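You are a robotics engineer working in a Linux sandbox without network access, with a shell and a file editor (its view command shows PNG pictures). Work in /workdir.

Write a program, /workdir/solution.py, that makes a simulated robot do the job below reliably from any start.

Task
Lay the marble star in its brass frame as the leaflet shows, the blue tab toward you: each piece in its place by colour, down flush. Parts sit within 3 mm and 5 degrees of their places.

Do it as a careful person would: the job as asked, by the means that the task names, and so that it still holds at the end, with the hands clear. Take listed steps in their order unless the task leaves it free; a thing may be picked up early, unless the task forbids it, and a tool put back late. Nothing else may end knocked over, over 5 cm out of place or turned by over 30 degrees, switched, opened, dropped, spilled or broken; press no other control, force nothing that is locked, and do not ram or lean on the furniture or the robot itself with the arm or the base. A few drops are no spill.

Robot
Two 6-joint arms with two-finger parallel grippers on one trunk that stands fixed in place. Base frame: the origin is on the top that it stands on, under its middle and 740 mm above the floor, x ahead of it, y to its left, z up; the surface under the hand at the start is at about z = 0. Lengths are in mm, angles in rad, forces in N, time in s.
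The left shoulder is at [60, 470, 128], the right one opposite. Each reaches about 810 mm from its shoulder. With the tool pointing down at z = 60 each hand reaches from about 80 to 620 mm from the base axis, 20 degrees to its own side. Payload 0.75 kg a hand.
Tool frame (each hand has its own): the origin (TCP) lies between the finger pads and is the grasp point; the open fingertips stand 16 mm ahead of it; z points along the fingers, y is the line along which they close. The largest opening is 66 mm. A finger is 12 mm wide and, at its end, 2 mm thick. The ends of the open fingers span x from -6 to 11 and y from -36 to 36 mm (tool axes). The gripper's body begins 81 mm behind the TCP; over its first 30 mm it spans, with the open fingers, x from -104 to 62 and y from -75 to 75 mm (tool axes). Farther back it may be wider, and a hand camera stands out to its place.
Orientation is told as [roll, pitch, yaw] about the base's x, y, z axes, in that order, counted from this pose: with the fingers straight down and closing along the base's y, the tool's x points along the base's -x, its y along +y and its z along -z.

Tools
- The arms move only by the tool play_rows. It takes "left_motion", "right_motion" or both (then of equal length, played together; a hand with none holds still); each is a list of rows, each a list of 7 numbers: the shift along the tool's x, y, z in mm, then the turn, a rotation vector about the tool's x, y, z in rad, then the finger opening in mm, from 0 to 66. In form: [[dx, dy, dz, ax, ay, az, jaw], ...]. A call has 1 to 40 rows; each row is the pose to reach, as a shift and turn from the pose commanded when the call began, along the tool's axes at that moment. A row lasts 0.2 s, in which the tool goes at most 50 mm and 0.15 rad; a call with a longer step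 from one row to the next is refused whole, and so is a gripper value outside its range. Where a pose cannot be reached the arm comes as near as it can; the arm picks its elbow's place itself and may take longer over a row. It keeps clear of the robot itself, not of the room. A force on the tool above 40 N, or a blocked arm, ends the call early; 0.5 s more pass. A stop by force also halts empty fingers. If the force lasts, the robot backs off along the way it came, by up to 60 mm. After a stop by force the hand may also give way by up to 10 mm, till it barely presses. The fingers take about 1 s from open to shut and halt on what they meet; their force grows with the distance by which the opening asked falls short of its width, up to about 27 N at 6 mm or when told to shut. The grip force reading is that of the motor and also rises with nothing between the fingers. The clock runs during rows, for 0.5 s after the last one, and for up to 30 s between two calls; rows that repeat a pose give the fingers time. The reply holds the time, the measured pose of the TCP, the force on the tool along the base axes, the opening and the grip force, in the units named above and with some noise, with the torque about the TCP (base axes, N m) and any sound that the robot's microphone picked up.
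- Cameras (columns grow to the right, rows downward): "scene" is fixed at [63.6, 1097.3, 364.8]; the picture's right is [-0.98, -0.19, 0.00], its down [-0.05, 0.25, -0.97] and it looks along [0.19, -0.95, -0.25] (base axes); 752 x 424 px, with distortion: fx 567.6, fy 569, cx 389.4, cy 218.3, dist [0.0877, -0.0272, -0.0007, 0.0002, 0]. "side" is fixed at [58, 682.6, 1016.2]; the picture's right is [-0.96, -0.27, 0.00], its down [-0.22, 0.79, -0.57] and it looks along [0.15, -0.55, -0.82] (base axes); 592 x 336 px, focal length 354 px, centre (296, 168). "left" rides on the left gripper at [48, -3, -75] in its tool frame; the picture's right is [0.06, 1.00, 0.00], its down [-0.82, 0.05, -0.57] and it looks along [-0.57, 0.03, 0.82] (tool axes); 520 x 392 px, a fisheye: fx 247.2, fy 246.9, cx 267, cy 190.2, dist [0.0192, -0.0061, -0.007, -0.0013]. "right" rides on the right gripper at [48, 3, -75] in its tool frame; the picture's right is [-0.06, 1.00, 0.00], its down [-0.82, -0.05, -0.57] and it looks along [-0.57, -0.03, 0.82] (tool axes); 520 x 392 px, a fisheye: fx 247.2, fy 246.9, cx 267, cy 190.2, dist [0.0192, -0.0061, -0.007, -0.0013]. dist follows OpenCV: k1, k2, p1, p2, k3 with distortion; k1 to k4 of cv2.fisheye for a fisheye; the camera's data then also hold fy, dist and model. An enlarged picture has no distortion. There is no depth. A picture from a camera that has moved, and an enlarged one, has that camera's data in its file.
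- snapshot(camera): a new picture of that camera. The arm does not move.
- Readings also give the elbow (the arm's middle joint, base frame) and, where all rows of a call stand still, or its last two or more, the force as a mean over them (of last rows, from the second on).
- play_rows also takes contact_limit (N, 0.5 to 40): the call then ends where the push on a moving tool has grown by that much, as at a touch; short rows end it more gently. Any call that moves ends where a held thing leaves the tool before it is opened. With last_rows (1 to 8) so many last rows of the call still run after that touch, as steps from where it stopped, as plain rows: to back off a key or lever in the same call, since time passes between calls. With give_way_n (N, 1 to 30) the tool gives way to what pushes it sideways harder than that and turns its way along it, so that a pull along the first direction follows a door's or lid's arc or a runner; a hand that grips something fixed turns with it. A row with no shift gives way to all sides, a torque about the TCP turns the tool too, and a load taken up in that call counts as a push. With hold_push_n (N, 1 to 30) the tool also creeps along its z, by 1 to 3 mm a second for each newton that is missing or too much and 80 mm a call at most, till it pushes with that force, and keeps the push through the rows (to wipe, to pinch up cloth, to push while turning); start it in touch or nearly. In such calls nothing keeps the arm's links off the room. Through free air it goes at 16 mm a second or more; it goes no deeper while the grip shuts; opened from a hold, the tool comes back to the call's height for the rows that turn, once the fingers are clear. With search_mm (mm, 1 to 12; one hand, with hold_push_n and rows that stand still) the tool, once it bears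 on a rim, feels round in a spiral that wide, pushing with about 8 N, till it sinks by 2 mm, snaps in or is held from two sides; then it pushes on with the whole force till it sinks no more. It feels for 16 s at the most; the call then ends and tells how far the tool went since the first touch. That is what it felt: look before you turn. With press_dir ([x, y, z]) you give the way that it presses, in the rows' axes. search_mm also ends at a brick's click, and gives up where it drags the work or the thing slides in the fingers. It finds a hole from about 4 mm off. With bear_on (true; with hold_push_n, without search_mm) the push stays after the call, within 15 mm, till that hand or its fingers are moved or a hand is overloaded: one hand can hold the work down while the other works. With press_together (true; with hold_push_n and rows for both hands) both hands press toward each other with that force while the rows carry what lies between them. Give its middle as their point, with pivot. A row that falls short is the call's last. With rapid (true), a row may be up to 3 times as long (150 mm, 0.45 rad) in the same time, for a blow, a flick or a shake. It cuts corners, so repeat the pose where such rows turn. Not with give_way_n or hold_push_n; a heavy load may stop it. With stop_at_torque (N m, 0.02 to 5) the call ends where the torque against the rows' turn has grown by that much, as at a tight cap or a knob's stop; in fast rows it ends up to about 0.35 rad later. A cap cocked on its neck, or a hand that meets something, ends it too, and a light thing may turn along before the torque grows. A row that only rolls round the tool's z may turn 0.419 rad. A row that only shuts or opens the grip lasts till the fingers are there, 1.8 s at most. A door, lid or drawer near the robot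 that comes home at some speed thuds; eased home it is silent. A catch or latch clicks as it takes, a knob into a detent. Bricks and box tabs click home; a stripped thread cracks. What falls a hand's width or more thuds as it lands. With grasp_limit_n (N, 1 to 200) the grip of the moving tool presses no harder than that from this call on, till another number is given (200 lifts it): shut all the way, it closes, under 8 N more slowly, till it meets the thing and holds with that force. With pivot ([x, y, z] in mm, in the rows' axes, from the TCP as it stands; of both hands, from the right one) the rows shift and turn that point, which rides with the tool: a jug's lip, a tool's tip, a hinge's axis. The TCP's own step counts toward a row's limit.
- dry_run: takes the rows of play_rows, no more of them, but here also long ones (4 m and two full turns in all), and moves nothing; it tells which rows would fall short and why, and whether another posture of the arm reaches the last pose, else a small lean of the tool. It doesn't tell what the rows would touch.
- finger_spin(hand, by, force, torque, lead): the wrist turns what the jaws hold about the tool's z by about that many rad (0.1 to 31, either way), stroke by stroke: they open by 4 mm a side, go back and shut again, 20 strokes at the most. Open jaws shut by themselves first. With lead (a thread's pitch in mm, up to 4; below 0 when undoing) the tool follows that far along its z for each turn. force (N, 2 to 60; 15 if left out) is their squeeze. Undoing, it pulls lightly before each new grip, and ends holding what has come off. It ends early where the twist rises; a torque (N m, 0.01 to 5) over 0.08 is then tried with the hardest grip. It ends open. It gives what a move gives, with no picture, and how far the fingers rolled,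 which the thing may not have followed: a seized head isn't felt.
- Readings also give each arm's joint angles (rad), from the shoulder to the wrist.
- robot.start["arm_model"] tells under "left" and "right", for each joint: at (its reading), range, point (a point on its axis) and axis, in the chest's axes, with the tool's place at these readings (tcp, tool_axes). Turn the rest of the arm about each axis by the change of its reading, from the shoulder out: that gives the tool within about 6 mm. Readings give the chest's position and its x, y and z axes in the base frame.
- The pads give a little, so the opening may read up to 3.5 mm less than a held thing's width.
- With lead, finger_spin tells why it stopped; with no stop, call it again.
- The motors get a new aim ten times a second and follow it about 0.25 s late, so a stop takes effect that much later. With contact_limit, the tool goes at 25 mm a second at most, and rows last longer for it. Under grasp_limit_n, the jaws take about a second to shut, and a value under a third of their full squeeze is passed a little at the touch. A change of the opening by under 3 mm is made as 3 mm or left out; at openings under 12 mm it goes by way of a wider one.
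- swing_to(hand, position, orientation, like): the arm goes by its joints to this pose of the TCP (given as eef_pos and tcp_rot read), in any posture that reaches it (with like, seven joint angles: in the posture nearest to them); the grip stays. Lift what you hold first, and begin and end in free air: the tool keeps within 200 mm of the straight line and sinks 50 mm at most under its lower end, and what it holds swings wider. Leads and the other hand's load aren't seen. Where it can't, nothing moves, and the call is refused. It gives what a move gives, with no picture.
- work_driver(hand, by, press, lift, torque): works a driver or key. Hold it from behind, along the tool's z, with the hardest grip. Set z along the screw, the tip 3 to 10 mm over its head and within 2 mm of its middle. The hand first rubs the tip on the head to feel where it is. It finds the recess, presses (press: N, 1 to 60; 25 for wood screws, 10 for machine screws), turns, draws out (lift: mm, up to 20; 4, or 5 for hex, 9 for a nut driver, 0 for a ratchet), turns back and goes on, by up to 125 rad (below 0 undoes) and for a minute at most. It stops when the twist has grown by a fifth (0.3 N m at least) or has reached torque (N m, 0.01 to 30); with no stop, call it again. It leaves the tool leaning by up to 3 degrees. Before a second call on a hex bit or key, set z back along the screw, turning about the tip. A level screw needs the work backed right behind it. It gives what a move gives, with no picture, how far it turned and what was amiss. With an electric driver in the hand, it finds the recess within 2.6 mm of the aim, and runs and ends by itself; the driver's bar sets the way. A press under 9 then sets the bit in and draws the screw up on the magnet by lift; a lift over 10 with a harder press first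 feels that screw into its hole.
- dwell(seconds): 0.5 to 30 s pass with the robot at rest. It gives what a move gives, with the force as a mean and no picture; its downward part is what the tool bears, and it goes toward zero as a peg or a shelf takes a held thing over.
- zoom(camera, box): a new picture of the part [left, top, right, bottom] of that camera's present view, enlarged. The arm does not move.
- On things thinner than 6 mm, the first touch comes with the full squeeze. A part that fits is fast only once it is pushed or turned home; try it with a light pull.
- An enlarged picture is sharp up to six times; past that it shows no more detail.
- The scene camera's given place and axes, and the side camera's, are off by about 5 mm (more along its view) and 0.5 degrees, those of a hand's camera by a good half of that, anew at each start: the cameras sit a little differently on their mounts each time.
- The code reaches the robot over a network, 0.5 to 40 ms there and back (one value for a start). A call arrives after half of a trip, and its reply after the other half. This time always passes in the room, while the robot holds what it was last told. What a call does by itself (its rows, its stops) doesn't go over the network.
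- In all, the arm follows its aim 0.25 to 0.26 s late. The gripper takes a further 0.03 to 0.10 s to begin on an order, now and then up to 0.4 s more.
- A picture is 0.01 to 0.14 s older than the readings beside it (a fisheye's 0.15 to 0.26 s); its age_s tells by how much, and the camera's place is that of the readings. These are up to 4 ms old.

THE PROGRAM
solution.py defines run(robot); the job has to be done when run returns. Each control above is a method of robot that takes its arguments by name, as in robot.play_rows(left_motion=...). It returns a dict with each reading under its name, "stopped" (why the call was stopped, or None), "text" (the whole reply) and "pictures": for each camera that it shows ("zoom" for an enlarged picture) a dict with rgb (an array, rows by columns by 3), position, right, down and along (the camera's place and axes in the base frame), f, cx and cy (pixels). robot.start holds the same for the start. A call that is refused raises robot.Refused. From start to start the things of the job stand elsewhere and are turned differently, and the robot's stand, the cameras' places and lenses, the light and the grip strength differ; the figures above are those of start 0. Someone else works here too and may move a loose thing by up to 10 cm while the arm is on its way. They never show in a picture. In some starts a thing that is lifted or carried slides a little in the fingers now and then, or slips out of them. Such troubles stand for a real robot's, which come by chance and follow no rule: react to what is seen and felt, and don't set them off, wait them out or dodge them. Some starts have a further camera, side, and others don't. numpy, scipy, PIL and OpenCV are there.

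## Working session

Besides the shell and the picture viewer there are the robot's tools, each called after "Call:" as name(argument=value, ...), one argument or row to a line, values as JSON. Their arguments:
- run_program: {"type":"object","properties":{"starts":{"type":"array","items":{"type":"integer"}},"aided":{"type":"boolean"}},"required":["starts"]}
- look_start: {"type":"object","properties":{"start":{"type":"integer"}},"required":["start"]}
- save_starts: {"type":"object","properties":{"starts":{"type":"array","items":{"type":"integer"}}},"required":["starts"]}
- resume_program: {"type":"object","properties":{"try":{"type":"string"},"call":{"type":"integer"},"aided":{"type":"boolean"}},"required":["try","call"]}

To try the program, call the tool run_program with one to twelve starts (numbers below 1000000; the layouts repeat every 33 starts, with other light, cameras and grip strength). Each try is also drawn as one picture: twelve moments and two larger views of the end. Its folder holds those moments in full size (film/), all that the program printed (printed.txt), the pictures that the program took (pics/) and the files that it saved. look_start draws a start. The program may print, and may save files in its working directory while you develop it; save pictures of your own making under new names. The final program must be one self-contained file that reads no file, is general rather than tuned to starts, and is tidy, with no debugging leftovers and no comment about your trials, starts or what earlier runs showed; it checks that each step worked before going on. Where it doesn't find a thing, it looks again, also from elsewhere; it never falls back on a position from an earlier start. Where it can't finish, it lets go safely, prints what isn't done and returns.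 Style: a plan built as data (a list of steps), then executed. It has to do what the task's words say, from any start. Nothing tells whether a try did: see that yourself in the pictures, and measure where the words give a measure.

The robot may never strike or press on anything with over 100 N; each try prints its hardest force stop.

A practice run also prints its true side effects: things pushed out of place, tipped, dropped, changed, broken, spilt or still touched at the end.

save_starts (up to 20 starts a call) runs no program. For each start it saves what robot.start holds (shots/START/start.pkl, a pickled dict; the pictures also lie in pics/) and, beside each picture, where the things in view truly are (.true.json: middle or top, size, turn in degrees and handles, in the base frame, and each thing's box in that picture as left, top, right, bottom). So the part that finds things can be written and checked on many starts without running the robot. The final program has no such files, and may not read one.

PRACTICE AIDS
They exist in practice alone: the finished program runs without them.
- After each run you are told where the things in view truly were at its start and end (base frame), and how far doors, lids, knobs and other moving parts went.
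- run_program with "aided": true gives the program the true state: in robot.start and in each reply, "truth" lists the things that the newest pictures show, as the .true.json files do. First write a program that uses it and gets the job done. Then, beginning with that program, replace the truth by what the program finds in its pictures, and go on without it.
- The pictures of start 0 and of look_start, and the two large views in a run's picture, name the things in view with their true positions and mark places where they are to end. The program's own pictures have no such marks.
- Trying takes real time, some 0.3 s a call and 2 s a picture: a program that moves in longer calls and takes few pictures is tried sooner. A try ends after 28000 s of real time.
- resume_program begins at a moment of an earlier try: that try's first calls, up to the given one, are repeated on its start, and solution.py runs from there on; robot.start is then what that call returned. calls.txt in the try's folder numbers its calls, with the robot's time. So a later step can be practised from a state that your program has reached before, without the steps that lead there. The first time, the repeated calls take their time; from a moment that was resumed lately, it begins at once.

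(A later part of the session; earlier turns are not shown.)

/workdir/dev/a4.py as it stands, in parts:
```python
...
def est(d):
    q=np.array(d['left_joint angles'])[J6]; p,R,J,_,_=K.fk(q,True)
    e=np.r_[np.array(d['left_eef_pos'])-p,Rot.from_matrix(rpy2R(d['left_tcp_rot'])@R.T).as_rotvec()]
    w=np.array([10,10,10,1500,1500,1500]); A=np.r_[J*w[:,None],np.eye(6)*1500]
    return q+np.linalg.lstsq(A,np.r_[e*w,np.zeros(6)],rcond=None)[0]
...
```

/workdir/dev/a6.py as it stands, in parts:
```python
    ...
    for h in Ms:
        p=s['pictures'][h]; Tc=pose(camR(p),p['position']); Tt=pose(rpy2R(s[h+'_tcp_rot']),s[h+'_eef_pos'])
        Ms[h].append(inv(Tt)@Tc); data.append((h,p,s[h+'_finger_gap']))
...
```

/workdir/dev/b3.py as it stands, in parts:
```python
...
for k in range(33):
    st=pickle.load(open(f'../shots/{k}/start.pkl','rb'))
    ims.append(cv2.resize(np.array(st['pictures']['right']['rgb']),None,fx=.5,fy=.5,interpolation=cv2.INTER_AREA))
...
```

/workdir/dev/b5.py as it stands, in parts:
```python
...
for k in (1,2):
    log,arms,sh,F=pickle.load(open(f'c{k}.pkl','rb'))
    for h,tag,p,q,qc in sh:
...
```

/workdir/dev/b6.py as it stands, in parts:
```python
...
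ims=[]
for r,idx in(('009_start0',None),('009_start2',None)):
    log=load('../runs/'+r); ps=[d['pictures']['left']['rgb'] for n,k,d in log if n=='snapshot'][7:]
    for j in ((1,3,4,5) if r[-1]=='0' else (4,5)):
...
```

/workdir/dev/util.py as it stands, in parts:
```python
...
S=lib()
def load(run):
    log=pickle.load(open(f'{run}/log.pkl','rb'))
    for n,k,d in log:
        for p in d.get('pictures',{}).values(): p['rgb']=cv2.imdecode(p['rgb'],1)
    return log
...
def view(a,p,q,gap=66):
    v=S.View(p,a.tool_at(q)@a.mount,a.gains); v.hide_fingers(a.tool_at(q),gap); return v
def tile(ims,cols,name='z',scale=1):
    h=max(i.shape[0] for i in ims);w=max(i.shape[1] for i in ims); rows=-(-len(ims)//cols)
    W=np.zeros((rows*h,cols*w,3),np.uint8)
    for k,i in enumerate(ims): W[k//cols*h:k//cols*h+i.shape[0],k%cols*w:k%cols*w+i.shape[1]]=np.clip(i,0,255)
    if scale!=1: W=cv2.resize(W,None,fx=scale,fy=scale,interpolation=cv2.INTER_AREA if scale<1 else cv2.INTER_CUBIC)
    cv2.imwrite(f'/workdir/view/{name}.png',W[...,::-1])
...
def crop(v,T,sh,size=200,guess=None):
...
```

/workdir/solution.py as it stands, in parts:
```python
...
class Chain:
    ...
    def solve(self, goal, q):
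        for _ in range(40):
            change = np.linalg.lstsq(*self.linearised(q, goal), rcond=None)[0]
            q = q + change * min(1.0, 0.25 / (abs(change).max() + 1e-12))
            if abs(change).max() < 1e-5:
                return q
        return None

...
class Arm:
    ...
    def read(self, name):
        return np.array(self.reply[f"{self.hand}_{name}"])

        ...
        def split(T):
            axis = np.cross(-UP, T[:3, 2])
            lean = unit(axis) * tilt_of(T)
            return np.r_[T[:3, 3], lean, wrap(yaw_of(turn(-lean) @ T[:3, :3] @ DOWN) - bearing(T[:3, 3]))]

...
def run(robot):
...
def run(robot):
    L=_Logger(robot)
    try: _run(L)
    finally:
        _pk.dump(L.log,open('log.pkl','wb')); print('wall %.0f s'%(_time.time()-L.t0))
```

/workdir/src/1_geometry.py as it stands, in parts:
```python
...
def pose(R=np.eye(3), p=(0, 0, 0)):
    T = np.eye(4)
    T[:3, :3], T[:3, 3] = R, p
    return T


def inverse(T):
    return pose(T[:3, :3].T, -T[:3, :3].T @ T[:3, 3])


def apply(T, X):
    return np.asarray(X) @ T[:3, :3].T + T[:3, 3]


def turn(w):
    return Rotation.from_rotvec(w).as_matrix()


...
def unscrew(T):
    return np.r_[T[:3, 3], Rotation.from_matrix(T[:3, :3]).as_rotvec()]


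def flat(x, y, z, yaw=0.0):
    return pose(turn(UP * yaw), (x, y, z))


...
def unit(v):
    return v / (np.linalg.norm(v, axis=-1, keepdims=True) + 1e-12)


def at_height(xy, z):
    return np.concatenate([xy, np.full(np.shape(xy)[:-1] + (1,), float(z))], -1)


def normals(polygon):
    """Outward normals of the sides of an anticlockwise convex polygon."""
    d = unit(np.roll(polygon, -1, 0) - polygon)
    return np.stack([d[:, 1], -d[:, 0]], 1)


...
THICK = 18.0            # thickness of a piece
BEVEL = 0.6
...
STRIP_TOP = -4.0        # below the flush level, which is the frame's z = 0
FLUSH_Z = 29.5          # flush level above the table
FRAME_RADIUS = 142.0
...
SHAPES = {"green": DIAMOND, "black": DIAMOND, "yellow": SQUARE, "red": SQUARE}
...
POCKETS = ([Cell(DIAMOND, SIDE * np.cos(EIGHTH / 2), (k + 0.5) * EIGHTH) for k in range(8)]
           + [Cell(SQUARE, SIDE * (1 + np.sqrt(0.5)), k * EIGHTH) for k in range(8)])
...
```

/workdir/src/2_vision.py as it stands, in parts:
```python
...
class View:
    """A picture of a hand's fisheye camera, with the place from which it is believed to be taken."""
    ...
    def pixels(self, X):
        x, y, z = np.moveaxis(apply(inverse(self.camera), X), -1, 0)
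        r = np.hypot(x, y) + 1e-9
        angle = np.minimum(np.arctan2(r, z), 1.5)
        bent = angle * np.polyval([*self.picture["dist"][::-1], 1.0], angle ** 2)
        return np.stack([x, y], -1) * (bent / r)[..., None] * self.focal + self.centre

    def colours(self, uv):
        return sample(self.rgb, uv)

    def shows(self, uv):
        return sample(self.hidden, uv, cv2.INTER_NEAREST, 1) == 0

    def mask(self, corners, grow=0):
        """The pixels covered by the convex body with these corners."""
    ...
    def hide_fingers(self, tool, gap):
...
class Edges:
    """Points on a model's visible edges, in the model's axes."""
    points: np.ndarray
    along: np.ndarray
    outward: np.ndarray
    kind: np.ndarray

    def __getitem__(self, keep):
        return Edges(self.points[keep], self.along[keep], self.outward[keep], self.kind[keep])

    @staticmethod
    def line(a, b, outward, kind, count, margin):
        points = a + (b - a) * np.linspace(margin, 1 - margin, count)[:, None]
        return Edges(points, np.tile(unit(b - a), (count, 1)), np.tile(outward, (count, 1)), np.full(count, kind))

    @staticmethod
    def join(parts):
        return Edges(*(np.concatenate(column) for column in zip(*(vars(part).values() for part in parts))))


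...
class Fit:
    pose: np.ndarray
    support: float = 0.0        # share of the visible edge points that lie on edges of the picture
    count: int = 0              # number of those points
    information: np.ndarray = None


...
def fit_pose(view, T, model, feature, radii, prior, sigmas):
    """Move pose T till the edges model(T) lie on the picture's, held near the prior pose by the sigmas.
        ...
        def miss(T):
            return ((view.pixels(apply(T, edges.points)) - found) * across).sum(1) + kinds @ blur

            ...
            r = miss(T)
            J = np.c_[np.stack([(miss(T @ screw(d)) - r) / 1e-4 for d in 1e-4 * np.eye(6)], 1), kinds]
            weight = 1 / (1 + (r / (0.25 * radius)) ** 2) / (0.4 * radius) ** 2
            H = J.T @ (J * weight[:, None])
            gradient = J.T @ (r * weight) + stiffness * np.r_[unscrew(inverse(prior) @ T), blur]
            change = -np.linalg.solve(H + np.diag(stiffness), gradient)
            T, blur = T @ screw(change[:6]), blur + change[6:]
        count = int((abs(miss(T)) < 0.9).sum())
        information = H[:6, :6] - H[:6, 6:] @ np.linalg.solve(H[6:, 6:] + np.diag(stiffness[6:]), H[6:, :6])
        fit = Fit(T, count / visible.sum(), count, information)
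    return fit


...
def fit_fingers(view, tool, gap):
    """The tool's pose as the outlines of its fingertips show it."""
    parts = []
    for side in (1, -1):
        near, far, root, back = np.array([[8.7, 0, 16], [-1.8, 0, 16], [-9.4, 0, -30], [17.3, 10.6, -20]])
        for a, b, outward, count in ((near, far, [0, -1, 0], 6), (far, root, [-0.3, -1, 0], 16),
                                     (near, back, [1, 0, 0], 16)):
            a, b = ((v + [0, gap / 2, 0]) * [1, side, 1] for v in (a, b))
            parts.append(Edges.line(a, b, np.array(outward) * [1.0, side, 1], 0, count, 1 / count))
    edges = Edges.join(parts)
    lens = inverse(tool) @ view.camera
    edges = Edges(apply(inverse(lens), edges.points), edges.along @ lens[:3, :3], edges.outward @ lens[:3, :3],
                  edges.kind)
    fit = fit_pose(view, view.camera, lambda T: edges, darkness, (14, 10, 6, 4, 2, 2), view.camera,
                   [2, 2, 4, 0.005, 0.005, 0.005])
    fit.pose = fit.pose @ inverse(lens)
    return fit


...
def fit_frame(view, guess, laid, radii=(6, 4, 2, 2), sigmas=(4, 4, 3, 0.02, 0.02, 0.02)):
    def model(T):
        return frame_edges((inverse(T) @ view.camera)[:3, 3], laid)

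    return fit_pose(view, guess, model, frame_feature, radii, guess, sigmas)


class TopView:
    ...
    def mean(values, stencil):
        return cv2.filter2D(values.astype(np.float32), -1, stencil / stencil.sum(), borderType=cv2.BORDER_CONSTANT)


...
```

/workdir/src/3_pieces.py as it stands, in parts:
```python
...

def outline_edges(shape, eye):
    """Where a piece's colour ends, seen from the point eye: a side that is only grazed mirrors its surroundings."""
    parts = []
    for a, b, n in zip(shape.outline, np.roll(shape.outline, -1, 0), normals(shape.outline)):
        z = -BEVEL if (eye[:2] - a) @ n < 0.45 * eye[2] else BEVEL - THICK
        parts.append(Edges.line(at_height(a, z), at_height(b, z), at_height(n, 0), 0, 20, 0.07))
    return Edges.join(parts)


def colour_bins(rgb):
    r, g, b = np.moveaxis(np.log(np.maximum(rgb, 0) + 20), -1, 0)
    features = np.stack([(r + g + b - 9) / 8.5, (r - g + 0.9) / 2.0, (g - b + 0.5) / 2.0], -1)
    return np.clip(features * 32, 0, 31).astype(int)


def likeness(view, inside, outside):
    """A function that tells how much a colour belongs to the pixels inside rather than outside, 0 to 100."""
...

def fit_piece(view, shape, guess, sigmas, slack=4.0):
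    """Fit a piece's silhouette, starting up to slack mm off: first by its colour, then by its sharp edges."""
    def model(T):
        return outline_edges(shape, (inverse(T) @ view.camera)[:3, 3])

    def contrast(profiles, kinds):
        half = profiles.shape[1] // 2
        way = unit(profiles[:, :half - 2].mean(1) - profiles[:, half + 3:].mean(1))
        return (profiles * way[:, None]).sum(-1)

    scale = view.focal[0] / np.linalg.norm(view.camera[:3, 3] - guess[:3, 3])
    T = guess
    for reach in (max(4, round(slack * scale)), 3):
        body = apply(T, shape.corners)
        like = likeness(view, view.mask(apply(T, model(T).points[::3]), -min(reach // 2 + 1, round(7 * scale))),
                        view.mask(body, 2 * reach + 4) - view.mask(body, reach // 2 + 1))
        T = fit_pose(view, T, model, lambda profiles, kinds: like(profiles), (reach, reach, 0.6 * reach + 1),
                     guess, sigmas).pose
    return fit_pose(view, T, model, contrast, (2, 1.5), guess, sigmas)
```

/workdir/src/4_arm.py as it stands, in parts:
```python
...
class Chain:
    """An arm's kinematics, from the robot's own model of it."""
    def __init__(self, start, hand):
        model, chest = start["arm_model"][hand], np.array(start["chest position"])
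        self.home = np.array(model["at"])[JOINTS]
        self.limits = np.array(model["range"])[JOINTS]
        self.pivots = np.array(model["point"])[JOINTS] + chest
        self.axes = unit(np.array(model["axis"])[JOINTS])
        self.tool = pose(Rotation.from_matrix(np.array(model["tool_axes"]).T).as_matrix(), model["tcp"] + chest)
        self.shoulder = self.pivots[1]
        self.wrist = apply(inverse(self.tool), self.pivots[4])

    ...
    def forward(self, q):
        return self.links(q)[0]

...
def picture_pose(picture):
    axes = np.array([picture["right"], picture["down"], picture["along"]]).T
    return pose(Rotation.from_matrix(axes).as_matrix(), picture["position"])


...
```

View /workdir/view/z.png

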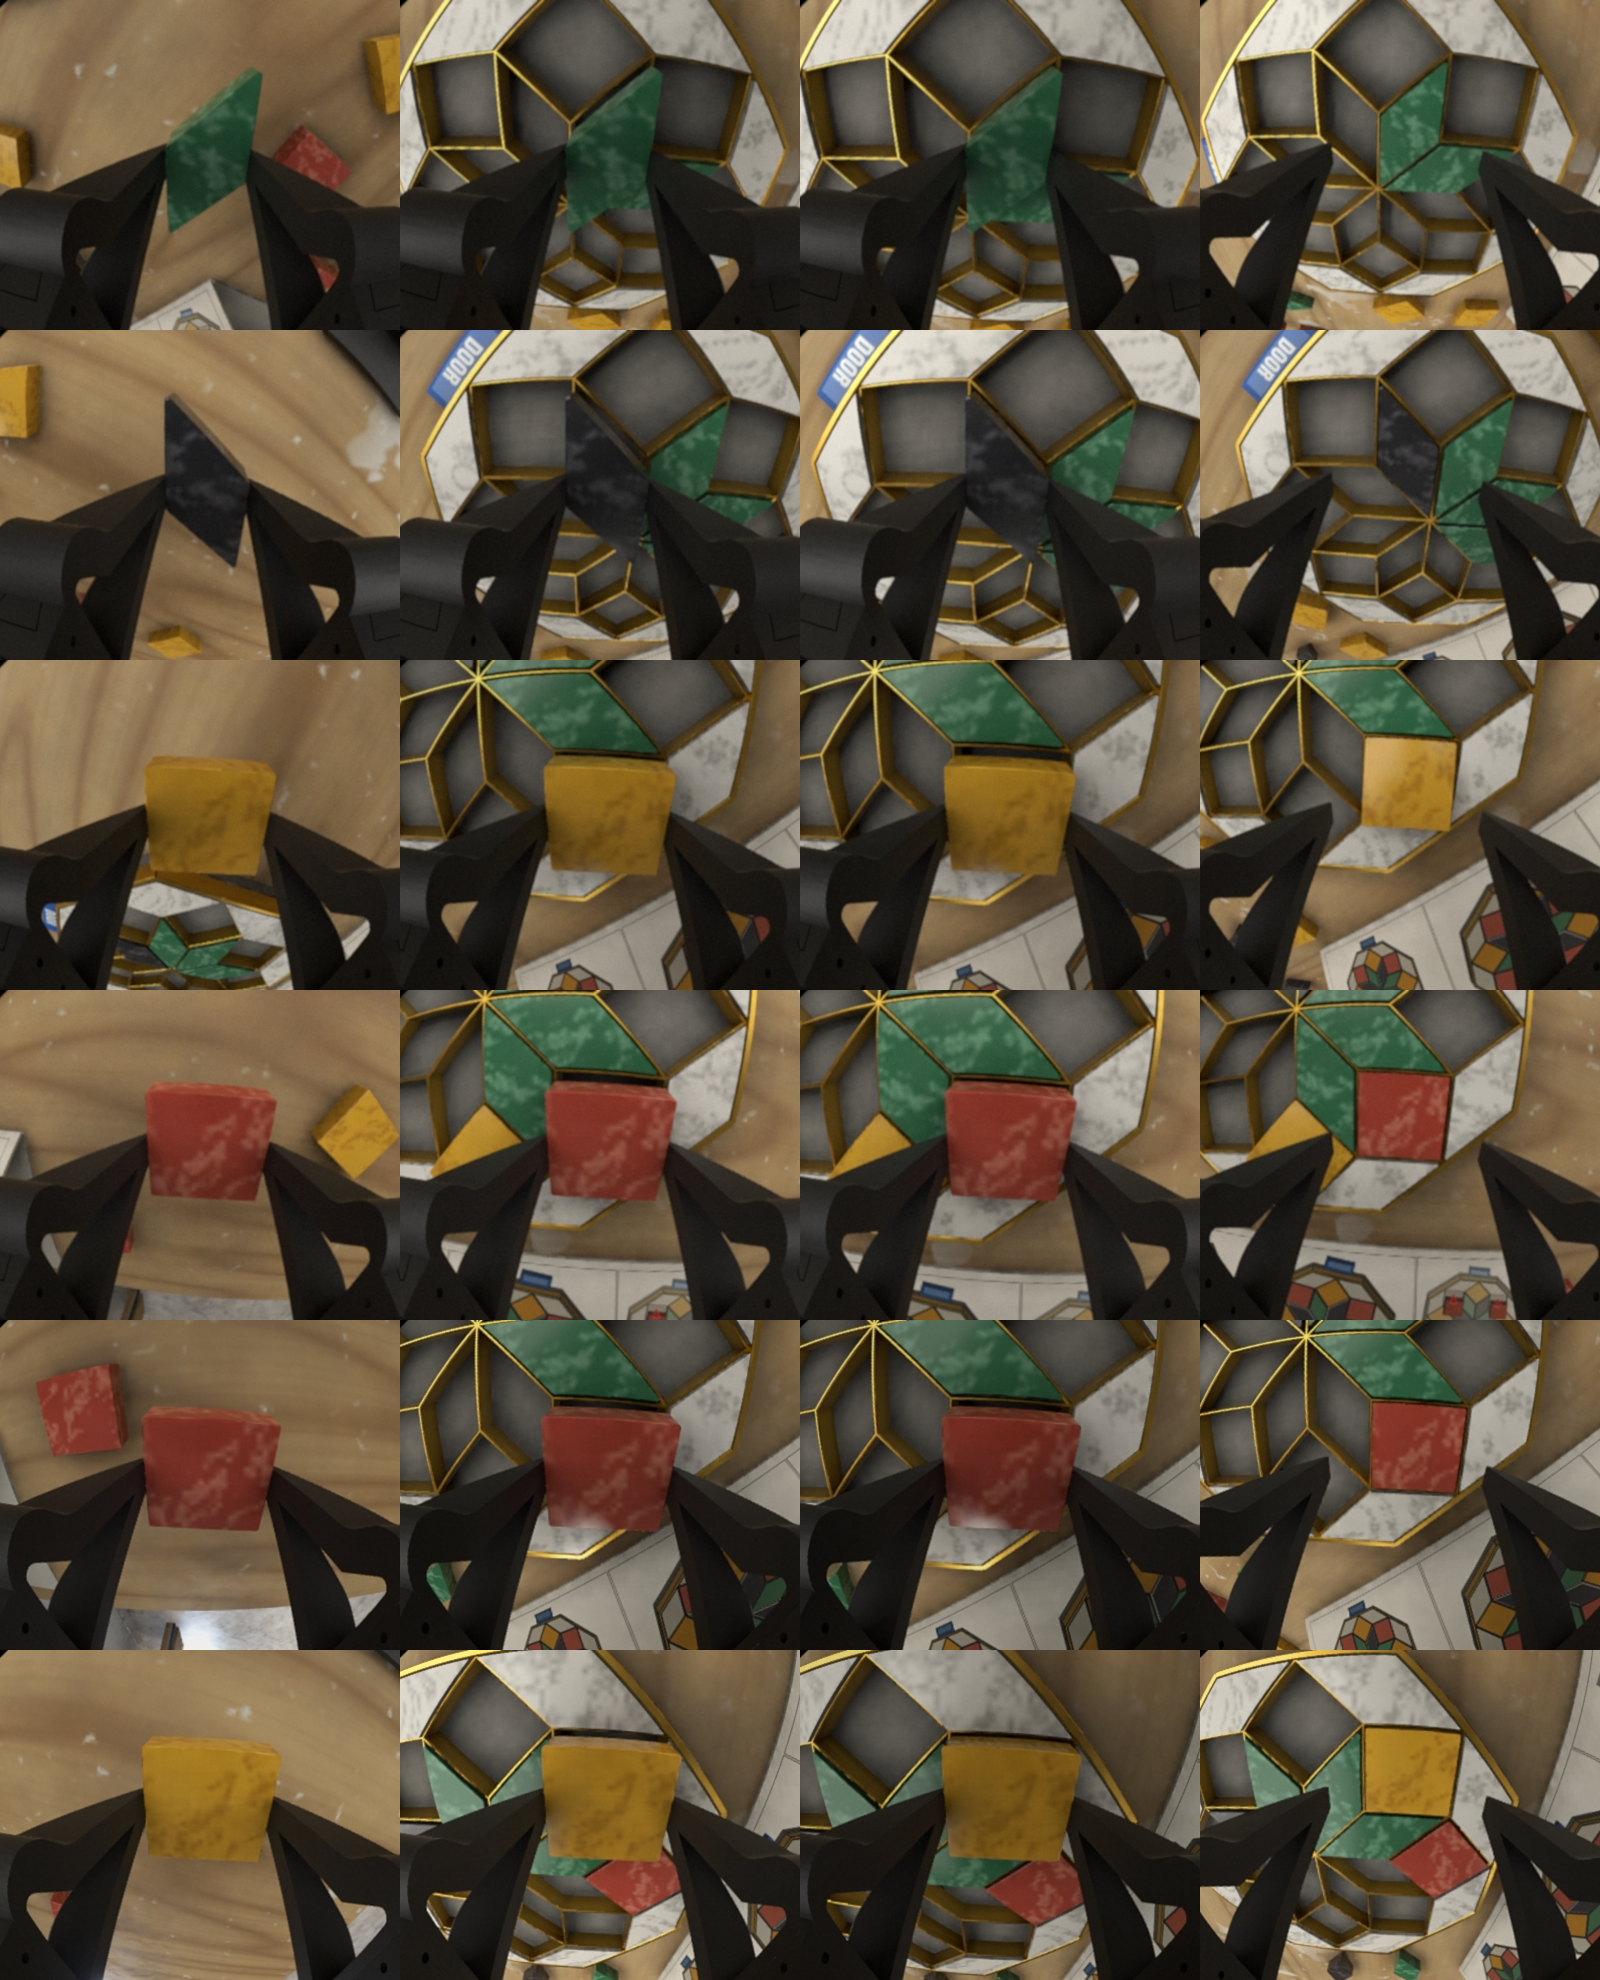

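```bash
cd /workdir && python3 - <<'E'
s=open('src/1_geometry.py').read().replace("FLUSH_Z = 29.5 ","FLUSH_Z = 30.0 ")
open('src/1_geometry.py','w').write(s)
E
cd dev && cat > replay.py <<'E'
from util import *
class Done(Exception): pass
class Replay:
    class Refused(Exception): pass
    def __init__(s,log): s.log=log; s.start=log[0][2]; s.i=0
    def __getattr__(s,name):
        def f(**k):
            s.i+=1
            if s.i>=len(s.log): raise Done()
            n,kk,d=s.log[s.i]
            assert n==name,(s.i,n,name)
            if 'refused' in d: raise s.Refused(d['refused'])
            return d
        return f
def program(run):
    src=open(f'{run}/solution.py').read().split('# ---- dev only')[0]
    m=types.ModuleType('P'); sys.modules['P']=m; exec(compile(src,f'{run}/solution.py','exec'),m.__dict__); return m
E
cat > b7.py <<'E'
from replay import *
import copy
out=[]
for r in('009_start0','009_start2'):
    P=program('../runs/'+r); rec=[]; fp=P.fit_piece; P.print=lambda *a,**k:None
    def spy(view,shape,guess,sig,slack):
        L=sys._getframe(1).f_locals
        rec.append(dict(pic=view.picture,cam=view.camera,gains=view.gains,gap=L['a'].gap,tool=L['a'].tool,shape=shape.name,guess=guess,G=L['G'],tgt=L['tgt'],F=L.get('L'),laid={P.POCKETS.index(c):v for c,v in L['laid'].items()},col=L['col']))
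        return fp(view,shape,guess,sig,slack)
    P.fit_piece=spy; P.run(Replay(load('../runs/'+r))); out+=[rec[i:i+8] for i in range(0,len(rec),8)]
pickle.dump(out,open('held.pkl','wb')); print(len(out))
E
python3 b7.py
cd .. && python3 - <<'E'
s=open('src/2_vision.py').read()
s=s.replace('''    @staticmethod
    def line(a, b''','''    def moved(self, T):
        return Edges(apply(T, self.points), self.along @ T[:3, :3].T, self.outward @ T[:3, :3].T, self.kind)

    @staticmethod
    def line(a, b''')
s=s.replace('''    edges = Edges.join(parts)
    lens = inverse(tool) @ view.camera
    edges = Edges(apply(inverse(lens), edges.points), edges.along @ lens[:3, :3], edges.outward @ lens[:3, :3],
                  edges.kind)
''','''    lens = inverse(tool) @ view.camera
    edges = Edges.join(parts).moved(inverse(lens))
''')
s=s.replace('''    count: int = 0              # number of those points
    information: np.ndarray = None
''','''    count: int = 0              # number of those points
    merit: float = -np.inf      # how closely they lie there, less the strain against the prior
''')
s=s.replace('''        information = H[:6, :6] - H[:6, 6:] @ np.linalg.solve(H[6:, 6:] + np.diag(stiffness[6:]), H[6:, :6])
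        fit = Fit(T, count / visible.sum(), count, information)
''','''        strain = stiffness @ np.r_[unscrew(inverse(prior) @ T), blur] ** 2
        fit = Fit(T, count / visible.sum(), count, np.exp(-0.5 * (miss(T) / 0.4) ** 2).sum() - 0.5 * strain)
''')
open('src/2_vision.py','w').write(s)
s=open('src/3_pieces.py').read()
i=s.index('def outline_edges'); j=s.index('def colour_bins')
s=s[:i]+'''TOP_EDGE, FOOT_EDGE = -BEVEL, BEVEL - THICK


def outline_edges(shape, eye, levels=(TOP_EDGE, FOOT_EDGE)):
    """A piece's edges as seen from the point eye; levels picks the edges of the sides that face it."""
    parts = []
    for a, b, n in zip(shape.outline, np.roll(shape.outline, -1, 0), normals(shape.outline)):
        slope = (eye[:2] - a) @ n / eye[2]
        if 0 < slope < 0.1 and len(levels) > 1:
            continue
        for z in levels if slope > 0 else [TOP_EDGE]:
            parts.append(Edges.line(at_height(a, z), at_height(b, z), at_height(n, 0), 0, 20, 0.07))
    return Edges.join(parts)


'''+s[j:]
i=s.index('def fit_piece')
s=s[:i]+'''def contrast(profiles, kinds):
    half = profiles.shape[1] // 2
    way = unit(profiles[:, :half - 2].mean(1) - profiles[:, half + 3:].mean(1))
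    return (profiles * way[:, None]).sum(-1)


def fit_piece(view, shape, guess, sigmas, slack=4.0, axes=None):
    """Fit a piece, starting up to slack mm off: first by its colour, then by its sharp edges.

    A polished side shows the piece's colour or mirrors the surroundings, so both cases are tried.
    The sigmas hold along the given axes, or else along the piece's own.
    """
    axes = guess if axes is None else axes
    piece = inverse(axes) @ guess
    scale = view.focal[0] / np.linalg.norm(view.camera[:3, 3] - guess[:3, 3])

    def model(*levels):
        return lambda T: outline_edges(shape, (inverse(T @ piece) @ view.camera)[:3, 3], levels).moved(piece)

    def attempt(level):
        T = axes
        for reach in (max(4, round(slack * scale)), 3):
            body, rim = apply(T @ piece, shape.corners), reach // 2 + 1
            like = likeness(view, view.mask(apply(T, model(level)(T).points[::3]), -min(rim, round(7 * scale))),
                            view.mask(body, 2 * reach + 4) - view.mask(body, rim))
            T = fit_pose(view, T, model(level), lambda profiles, kinds: like(profiles),
                         (reach, reach, 0.6 * reach + 1), axes, sigmas).pose
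        return fit_pose(view, T, model(TOP_EDGE, FOOT_EDGE), contrast, (2, 1.5), axes, sigmas)

    fit = max(attempt(TOP_EDGE), attempt(FOOT_EDGE), key=lambda fit: fit.merit)
    fit.pose = fit.pose @ piece
    return fit


'''
open('src/3_pieces.py','w').write(s)
E
cd dev && cat > b8.py <<'E'
from util import *
D=pickle.load(open('held.pkl','rb')); ims=[]
def d6(T): return S.unscrew(T)*[1,1,1,57.3,57.3,57.3]
def mk(r):
    v=S.View(r['pic'],r['cam'],r['gains']); v.hide_fingers(r['tool'],r['gap']); return v
for n,recs in enumerate(D):
    sh=S.SHAPES[recs[0]['col']]; G=recs[0]['G']; H0=S.inverse(G); res=[]
    for r in recs[2:7]:
        v=mk(r); A=r['tool']@S.flat(S.PAD_X,0,12)
        f=S.fit_piece(v,sh,r['tool']@H0,[2,.3,2,.008,.03,.008],4,A)
        res.append(np.r_[d6(S.inverse(A)@f.pose@G@S.flat(S.PAD_X,0,12)),f.support,f.merit])
        if r is recs[2] or r is recs[4]: ims.append(crop(v,f.pose,sh,260))
    v.hidden|=v.mask(S.apply(f.pose,sh.corners),4); L=S.fit_frame(v,r['F'],{S.POCKETS[k]:c for k,c in r['laid'].items()}).pose
    res=np.array(res); print(n,recs[0]['col'],'mean',res.mean(0),'sd',res.std(0)[:6],'inpocket',d6(S.inverse(L@r['tgt'])@f.pose@S.flat(0,0,-15)))
tile(ims,6)
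E
python3 b8.py
```

```text
12
0 green mean [ 0.94  0.06 -1.74  0.01  0.02  0.19  0.92 60.75] sd [0.11 0.02 0.18 0.12 0.55 0.13] inpocket [-0.52  0.69 -7.2   0.28  1.4   0.3 ]
1 green mean [-0.37  0.04 -0.61  0.08  0.51 -0.04  0.89 56.56] sd [0.21 0.04 0.22 0.16 0.95 0.14] inpocket [ 0.48  0.47 -5.06  0.6  -1.37 -0.32]
2 green mean [-0.46  0.03 -1.22  0.05  0.08 -0.2   0.87 56.15] sd [0.18 0.12 0.33 0.16 0.68 0.12] inpocket [-0.51 -0.05 -4.65 -0.26  0.14 -0.03]
3 black mean [-0.53  0.01  0.75 -0.07  0.29  0.05  0.92 65.06] sd [0.16 0.04 0.62 0.14 0.58 0.14] inpocket [-0.26  0.24 -5.57  0.33  0.58 -0.06]
4 yellow mean [-0.21  0.03 -0.7  -0.1  -0.71 -0.19  0.91 59.8 ] sd [0.11 0.03 0.16 0.1  0.66 0.08] inpocket [ 2.2   1.33 -1.62  0.61 -1.14 -0.13]
5 red mean [ 1.76  0.11  0.15 -0.1  -0.2   0.24  0.96 62.27] sd [1.13 0.15 0.85 0.07 1.24 0.07] inpocket [-1.5  -1.98 -6.8  -3.42  3.15 -0.1 ]
6 green mean [ 0.55  0.09  0.41  0.03  0.13 -0.05  0.93 65.52] sd [0.02 0.04 0.15 0.05 0.3  0.04] inpocket [-0.15  0.6  -5.56  1.18  1.24  0.03]
7 green mean [-0.47  0.09 -0.1   0.11  0.27  0.13  0.89 58.09] sd [0.08 0.08 0.24 0.15 0.59 0.06] inpocket [ 0.2  -0.66 -5.97 -1.42  0.16  0.37]
8 green mean [-1.3   0.14 -1.15  0.02  0.36 -0.07  0.97 61.06] sd [0.1  0.06 0.24 0.17 0.79 0.1 ] inpocket [ 0.18  0.24 -6.25 -0.43  0.78  0.09]
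9 black mean [-0.49  0.04 -0.29  0.19 -0.69 -0.01  0.92 65.05] sd [0.06 0.06 0.19 0.05 0.22 0.06] inpocket [-0.71  0.15 -7.28  0.82  1.25 -0.14]
10 red mean [ 0.11  0.08 -0.98  0.05  1.39  0.14  0.84 51.72] sd [0.23 0.07 0.19 0.12 0.16 0.07] inpocket [-0.07 -0.35 -8.07 -5.28  4.92 -0.04]
11 yellow mean [ 0.2   0.09 -1.21 -0.05  0.77  0.03  0.94 60.39] sd [0.2  0.01 0.16 0.03 0.43 0.08] inpocket [ 0.26  0.49 -4.57 -0.01  0.42  0.12]
```

View /workdir/view/z.png

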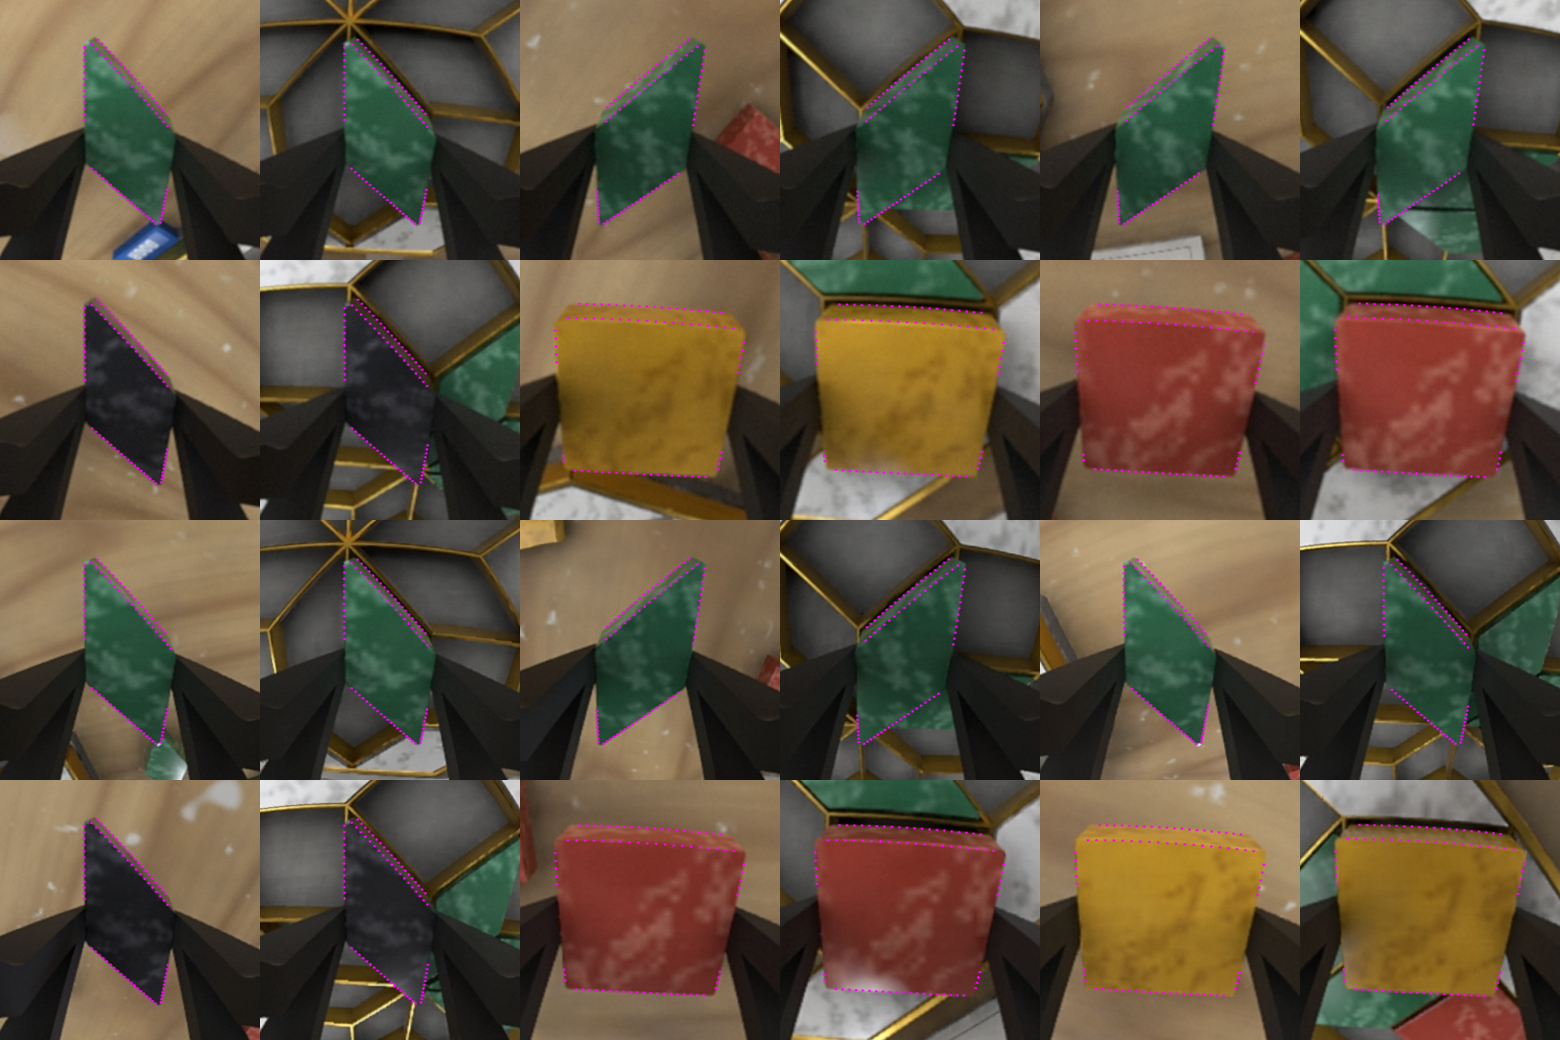

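```bash
cd /workdir/dev && cat > b9.py <<'E'
from util import *
def proj(p,X):
    C=S.picture_pose(p); x=S.apply(S.inverse(C),X); d=np.array(p.get('dist',[0]*5),float)
    K=np.array([[p['f'],0,p['cx']-.5],[0,p.get('fy',p['f']),p['cy']-.5],[0,0,1]])
    return cv2.projectPoints(x.reshape(-1,3),np.zeros(3),np.zeros(3),K,d)[0].reshape(X.shape[:-1]+(2,))
def ortho(p,o,u,v,ur,vr,k=2,step=50):
    U,V=np.meshgrid(np.arange(*ur,1/k),np.arange(*vr,1/k)); uv=proj(p,o+U[...,None]*u+V[...,None]*v).astype(np.float32)
    im=cv2.remap(np.array(p['rgb']),uv,None,cv2.INTER_CUBIC); im=(255*(im/255.)**.6).astype(np.uint8)
    for a in range(-1000,1000,step):
        x=int((a-ur[0])*k); cv2.line(im,(x,0),(x,9999),(0,255,255),1); cv2.putText(im,str(a),(x+2,12),0,.4,(255,255,0))
        y=int((a-vr[0])*k); cv2.line(im,(0,y),(9999,y),(0,255,255),1); cv2.putText(im,str(a),(2,y-2),0,.4,(255,255,0))
    return im
if __name__=='__main__':
    ims=[]
    for k in(0,3,5):
        st=pickle.load(open(f'../shots/{k}/start.pkl','rb')); p=st['pictures']['scene']; print(p['position'],st['left_eef_pos'],st['right_eef_pos'])
        h='left' if p['position'][1]>0 else 'right'
        ims.append(ortho(p,np.array(st[h+'_eef_pos']),np.array([-1,0,0]),np.array([0,0,-1]),(-170,90),(-260,30)))
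    for k in(0,3,5):
        st=pickle.load(open(f'../shots/{k}/start.pkl','rb')); p=st['pictures']['side']
        ims.append(ortho(p,np.array([0,0,0]),np.array([1,0,0]),np.array([0,-1,0]),(-200,320),(-640,100),1))
    tile(ims,3)
E
python3 b9.py
```

```text
[  63.6 1097.3  364.8] [395.5, 470.3, 203.2] [308.8, -282.3, 335.2]
[ 39.9 993.8 508.7] [395.4, 469.2, 203.3] [330.0, -422.8, 341.5]
[-439.6 1584.   661.7] [397.0, 469.5, 268.7] [345.5, -474.7, 274.6]
```

View /workdir/view/z.png

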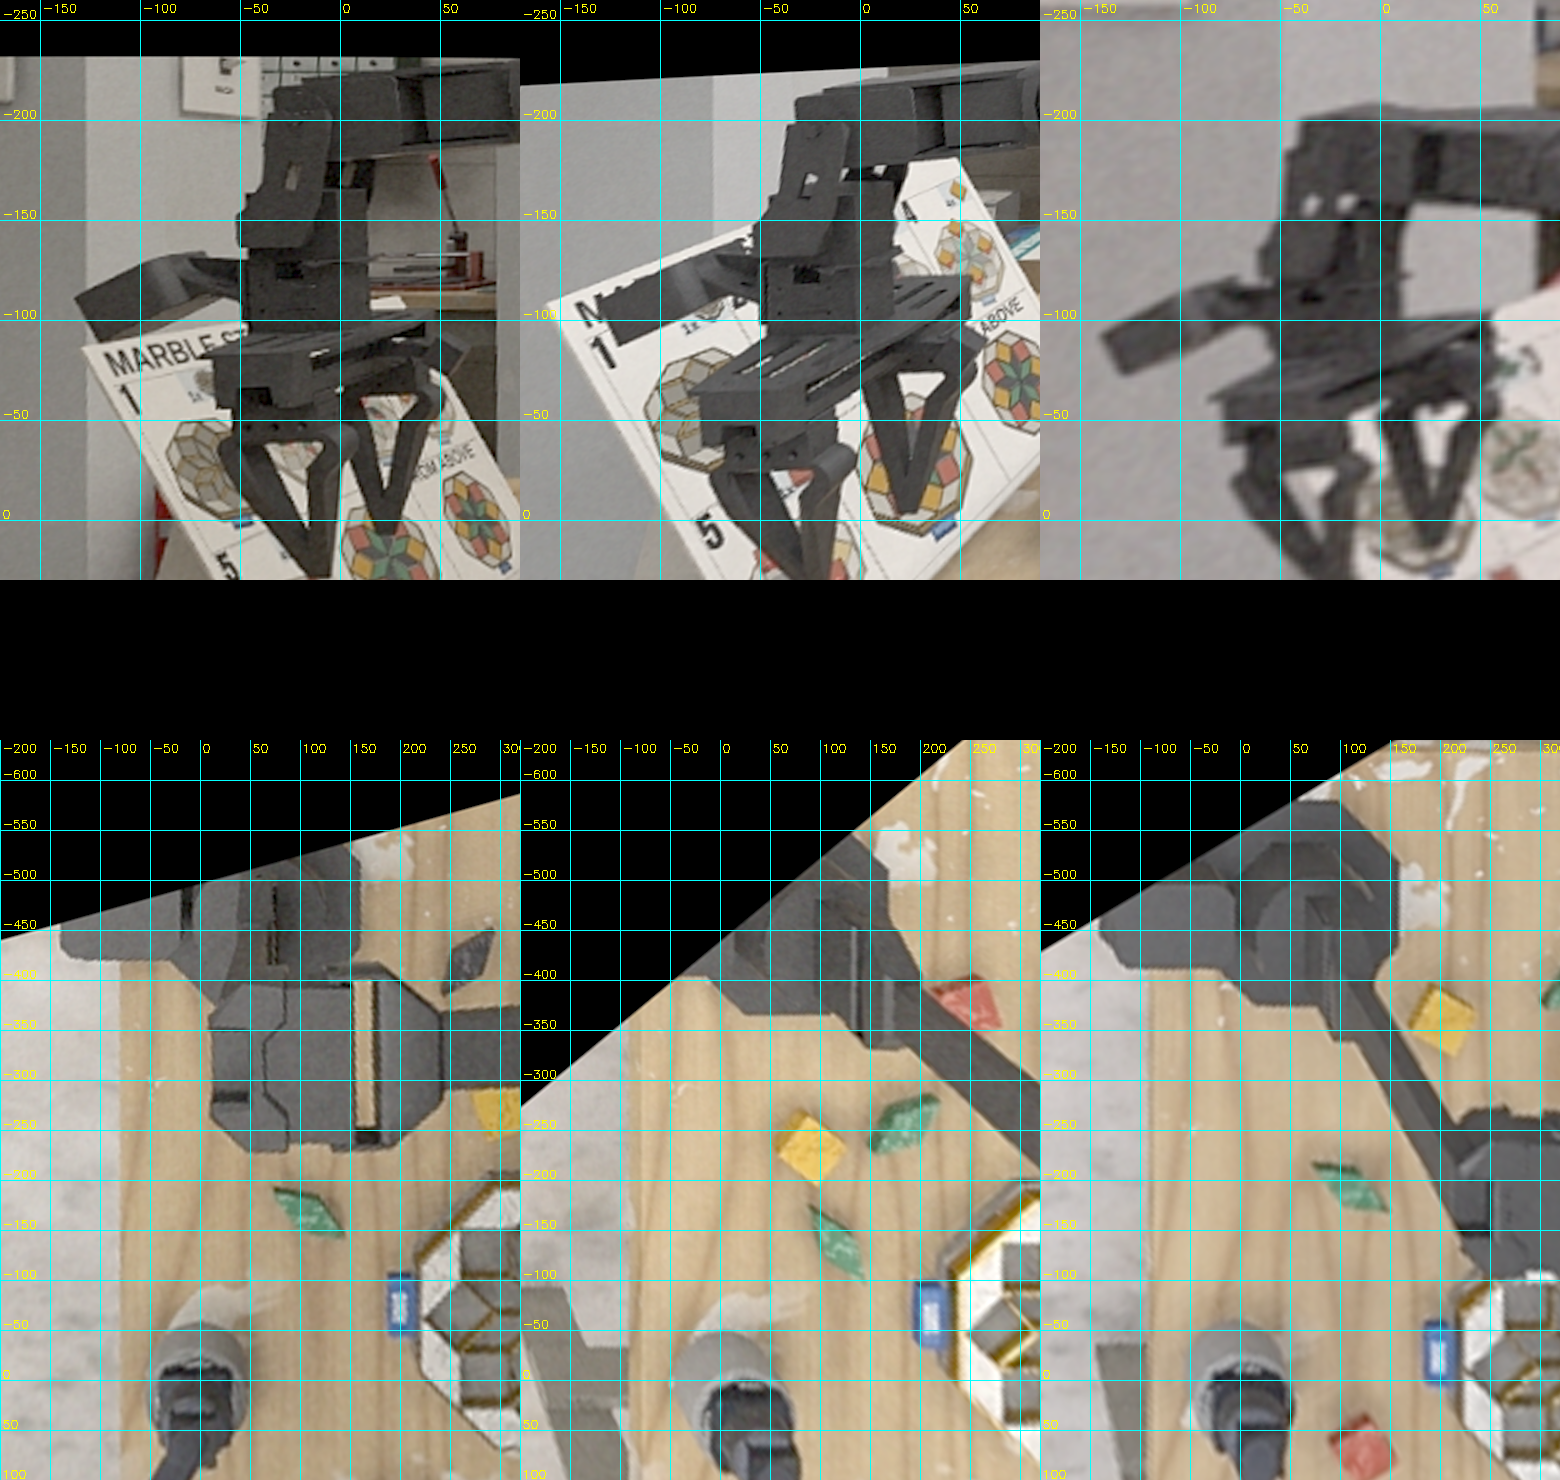

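```bash
cd /workdir/dev && cat > b10.py <<'E'
from b9 import *
ims=[]
for k in range(33):
    st=pickle.load(open(f'../shots/{k}/start.pkl','rb')); p=st['pictures']['scene']; c=np.array(p['position'])
    if k in(0,5,8,11):
        d=S.unit(c*[1,1,0]); print(k,c); ims.append(ortho(p,np.zeros(3),np.cross([0,0,1],d),np.array([0,0,-1]),(-130,130),(-380,30),1.5))
print(S.Chain(st,'left').wrist,S.Chain(st,'left').limits)
log,arms,sh,F=pickle.load(open('c2.pkl','rb'))
for h,tag,p,q,qc in sh:
    if tag=='calib':
        ch=arms[h].chain; print([round(np.linalg.norm(S.apply(ch.forward(x),ch.wrist)-ch.shoulder),1) for x in(q,qc)],round((qc-q)[2]*1e3,1),end='; ')
tile(ims,4)
E
python3 b10.py
```

```text
0 [  63.6 1097.3  364.8]
5 [-439.6 1584.   661.7]
8 [852.6 867.8 576.9]
11 [  56.7 -994.   459.8]
[  -0.06    0.03 -199.73] [[-3.05  3.05]
 [-1.82  1.22]
 [ 0.03  3.11]
 [-3.05  3.05]
 [-1.83  2.2 ]
 [-3.05  3.05]]
[np.float64(515.6), np.float64(517.0)] -9.1; [np.float64(512.3), np.float64(513.8)] -9.2; [np.float64(473.9), np.float64(475.1)] -6.5; [np.float64(479.8), np.float64(481.5)] -9.2; [np.float64(553.7), np.float64(554.8)] -9.5; [np.float64(552.5), np.float64(553.4)] -7.5; [np.float64(553.1), np.float64(554.0)] -7.1; [np.float64(510.5), np.float64(511.6)] -6.8; [np.float64(514.1), np.float64(515.6)] -9.0; [np.float64(592.3), np.float64(593.6)] -21.9; 
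```

View /workdir/view/z.png

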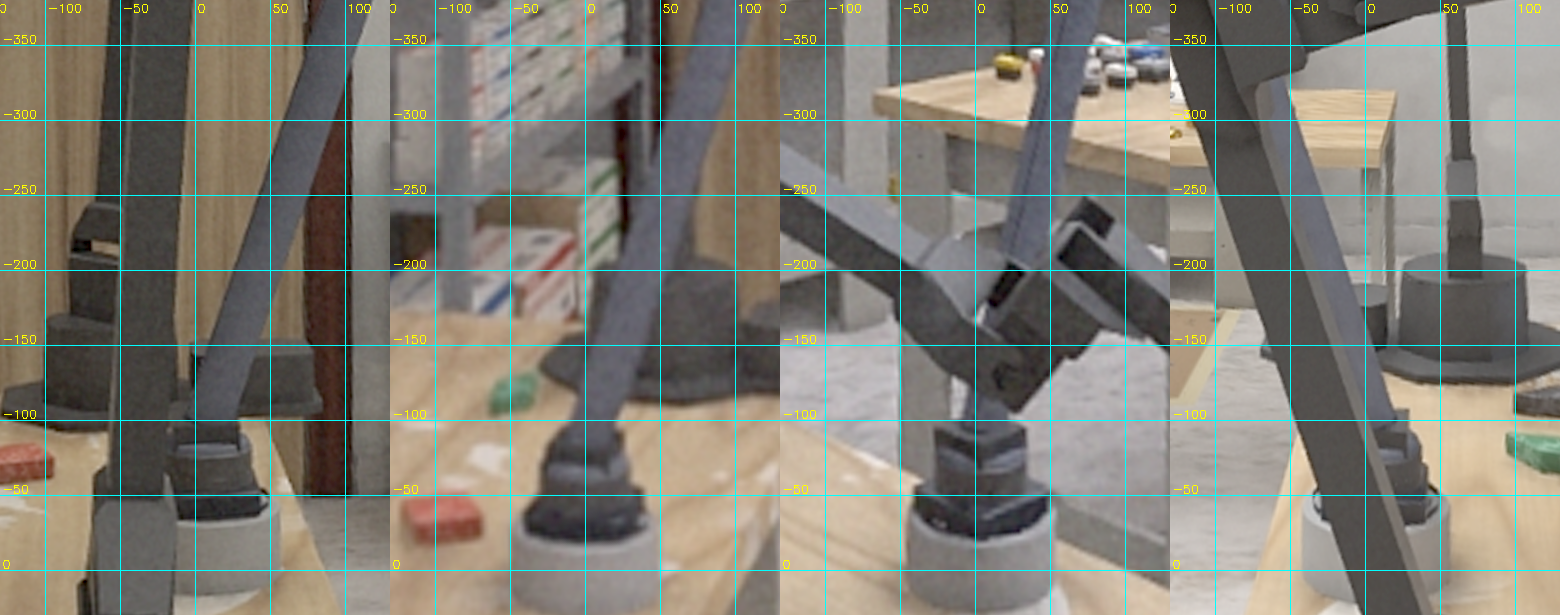

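```bash
cd /workdir/dev && cat > b11.py <<'E'
from util import *
from scipy.optimize import minimize
def sheet(x,y,yaw,lean): return S.flat(x,y,0,yaw)@S.pose(S.turn([0,lean,0]))@S.pose(np.array([[0,0,-1.],[-1,0,0],[0,1,0]]))
def rect(v,T,k=1.,ur=(-230,230),vr=(300,-30)):
    U,V=np.meshgrid(np.arange(*ur,1/k),np.arange(*vr,-1/k)); uv=v.pixels(S.apply(T,np.stack([U,V,0*U],-1)))
    return v.colours(uv),v.shows(uv),U,V
if __name__=='__main__':
  ims=[]
  for k in(1,2):
    log,arms,sh,F=pickle.load(open(f'c{k}.pkl','rb'))
    vs=[view(arms[h],p,q) for h,tag,p,q,qc in sh if tag in('leaflet','frame')]
    def cost(x):
        R=[rect(v,sheet(F[0,3]+185+x[0],F[1,3],x[1]*.01,.5+x[2]*.01),.3,(-150,150),(240,10)) for v in vs]; c=0;n=0
        for i in range(4):
            for j in range(i):
                m=R[i][1]&R[j][1]; c+=abs(R[i][0]-R[j][0])[m].sum(); n+=m.sum()
        return c/n
    o=min((minimize(cost,x0,method='Powell',options=dict(xtol=.02,ftol=1e-3)) for x0 in([0,0,0],[0,0,10],[10,0,-10])),key=lambda o:o.fun); x=o.x; print(k,x,o.fun,S.unscrew(F))
    R=[rect(v,sheet(F[0,3]+185+x[0],F[1,3],x[1]*.01,.5+x[2]*.01),1.7) for v in vs]
    for i in(1,3):
        im=np.clip(R[i][0]*(.5+.5*R[i][1][...,None]),0,255).astype(np.uint8)
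        for a in range(-200,301,50):
            xx=int((a+230)*1.7); cv2.line(im,(xx,0),(xx,8),(0,255,255)); cv2.putText(im,str(a),(xx+2,20),0,.4,(255,0,255))
            yy=int((300-a)*1.7); cv2.line(im,(0,yy),(8,yy),(0,255,255)); cv2.putText(im,str(a),(10,yy),0,.4,(255,0,255))
        ims.append(im)
  tile(ims,2)
E
python3 b11.py
```

```text
1 [-29.87   8.51   8.32] 37.21200876448968 [349.41  21.33  29.5    0.     0.    -0.  ]
2 [-30.22  -5.95   5.28] 30.30029296875 [293.14  19.03  29.5    0.     0.    -0.  ]
```

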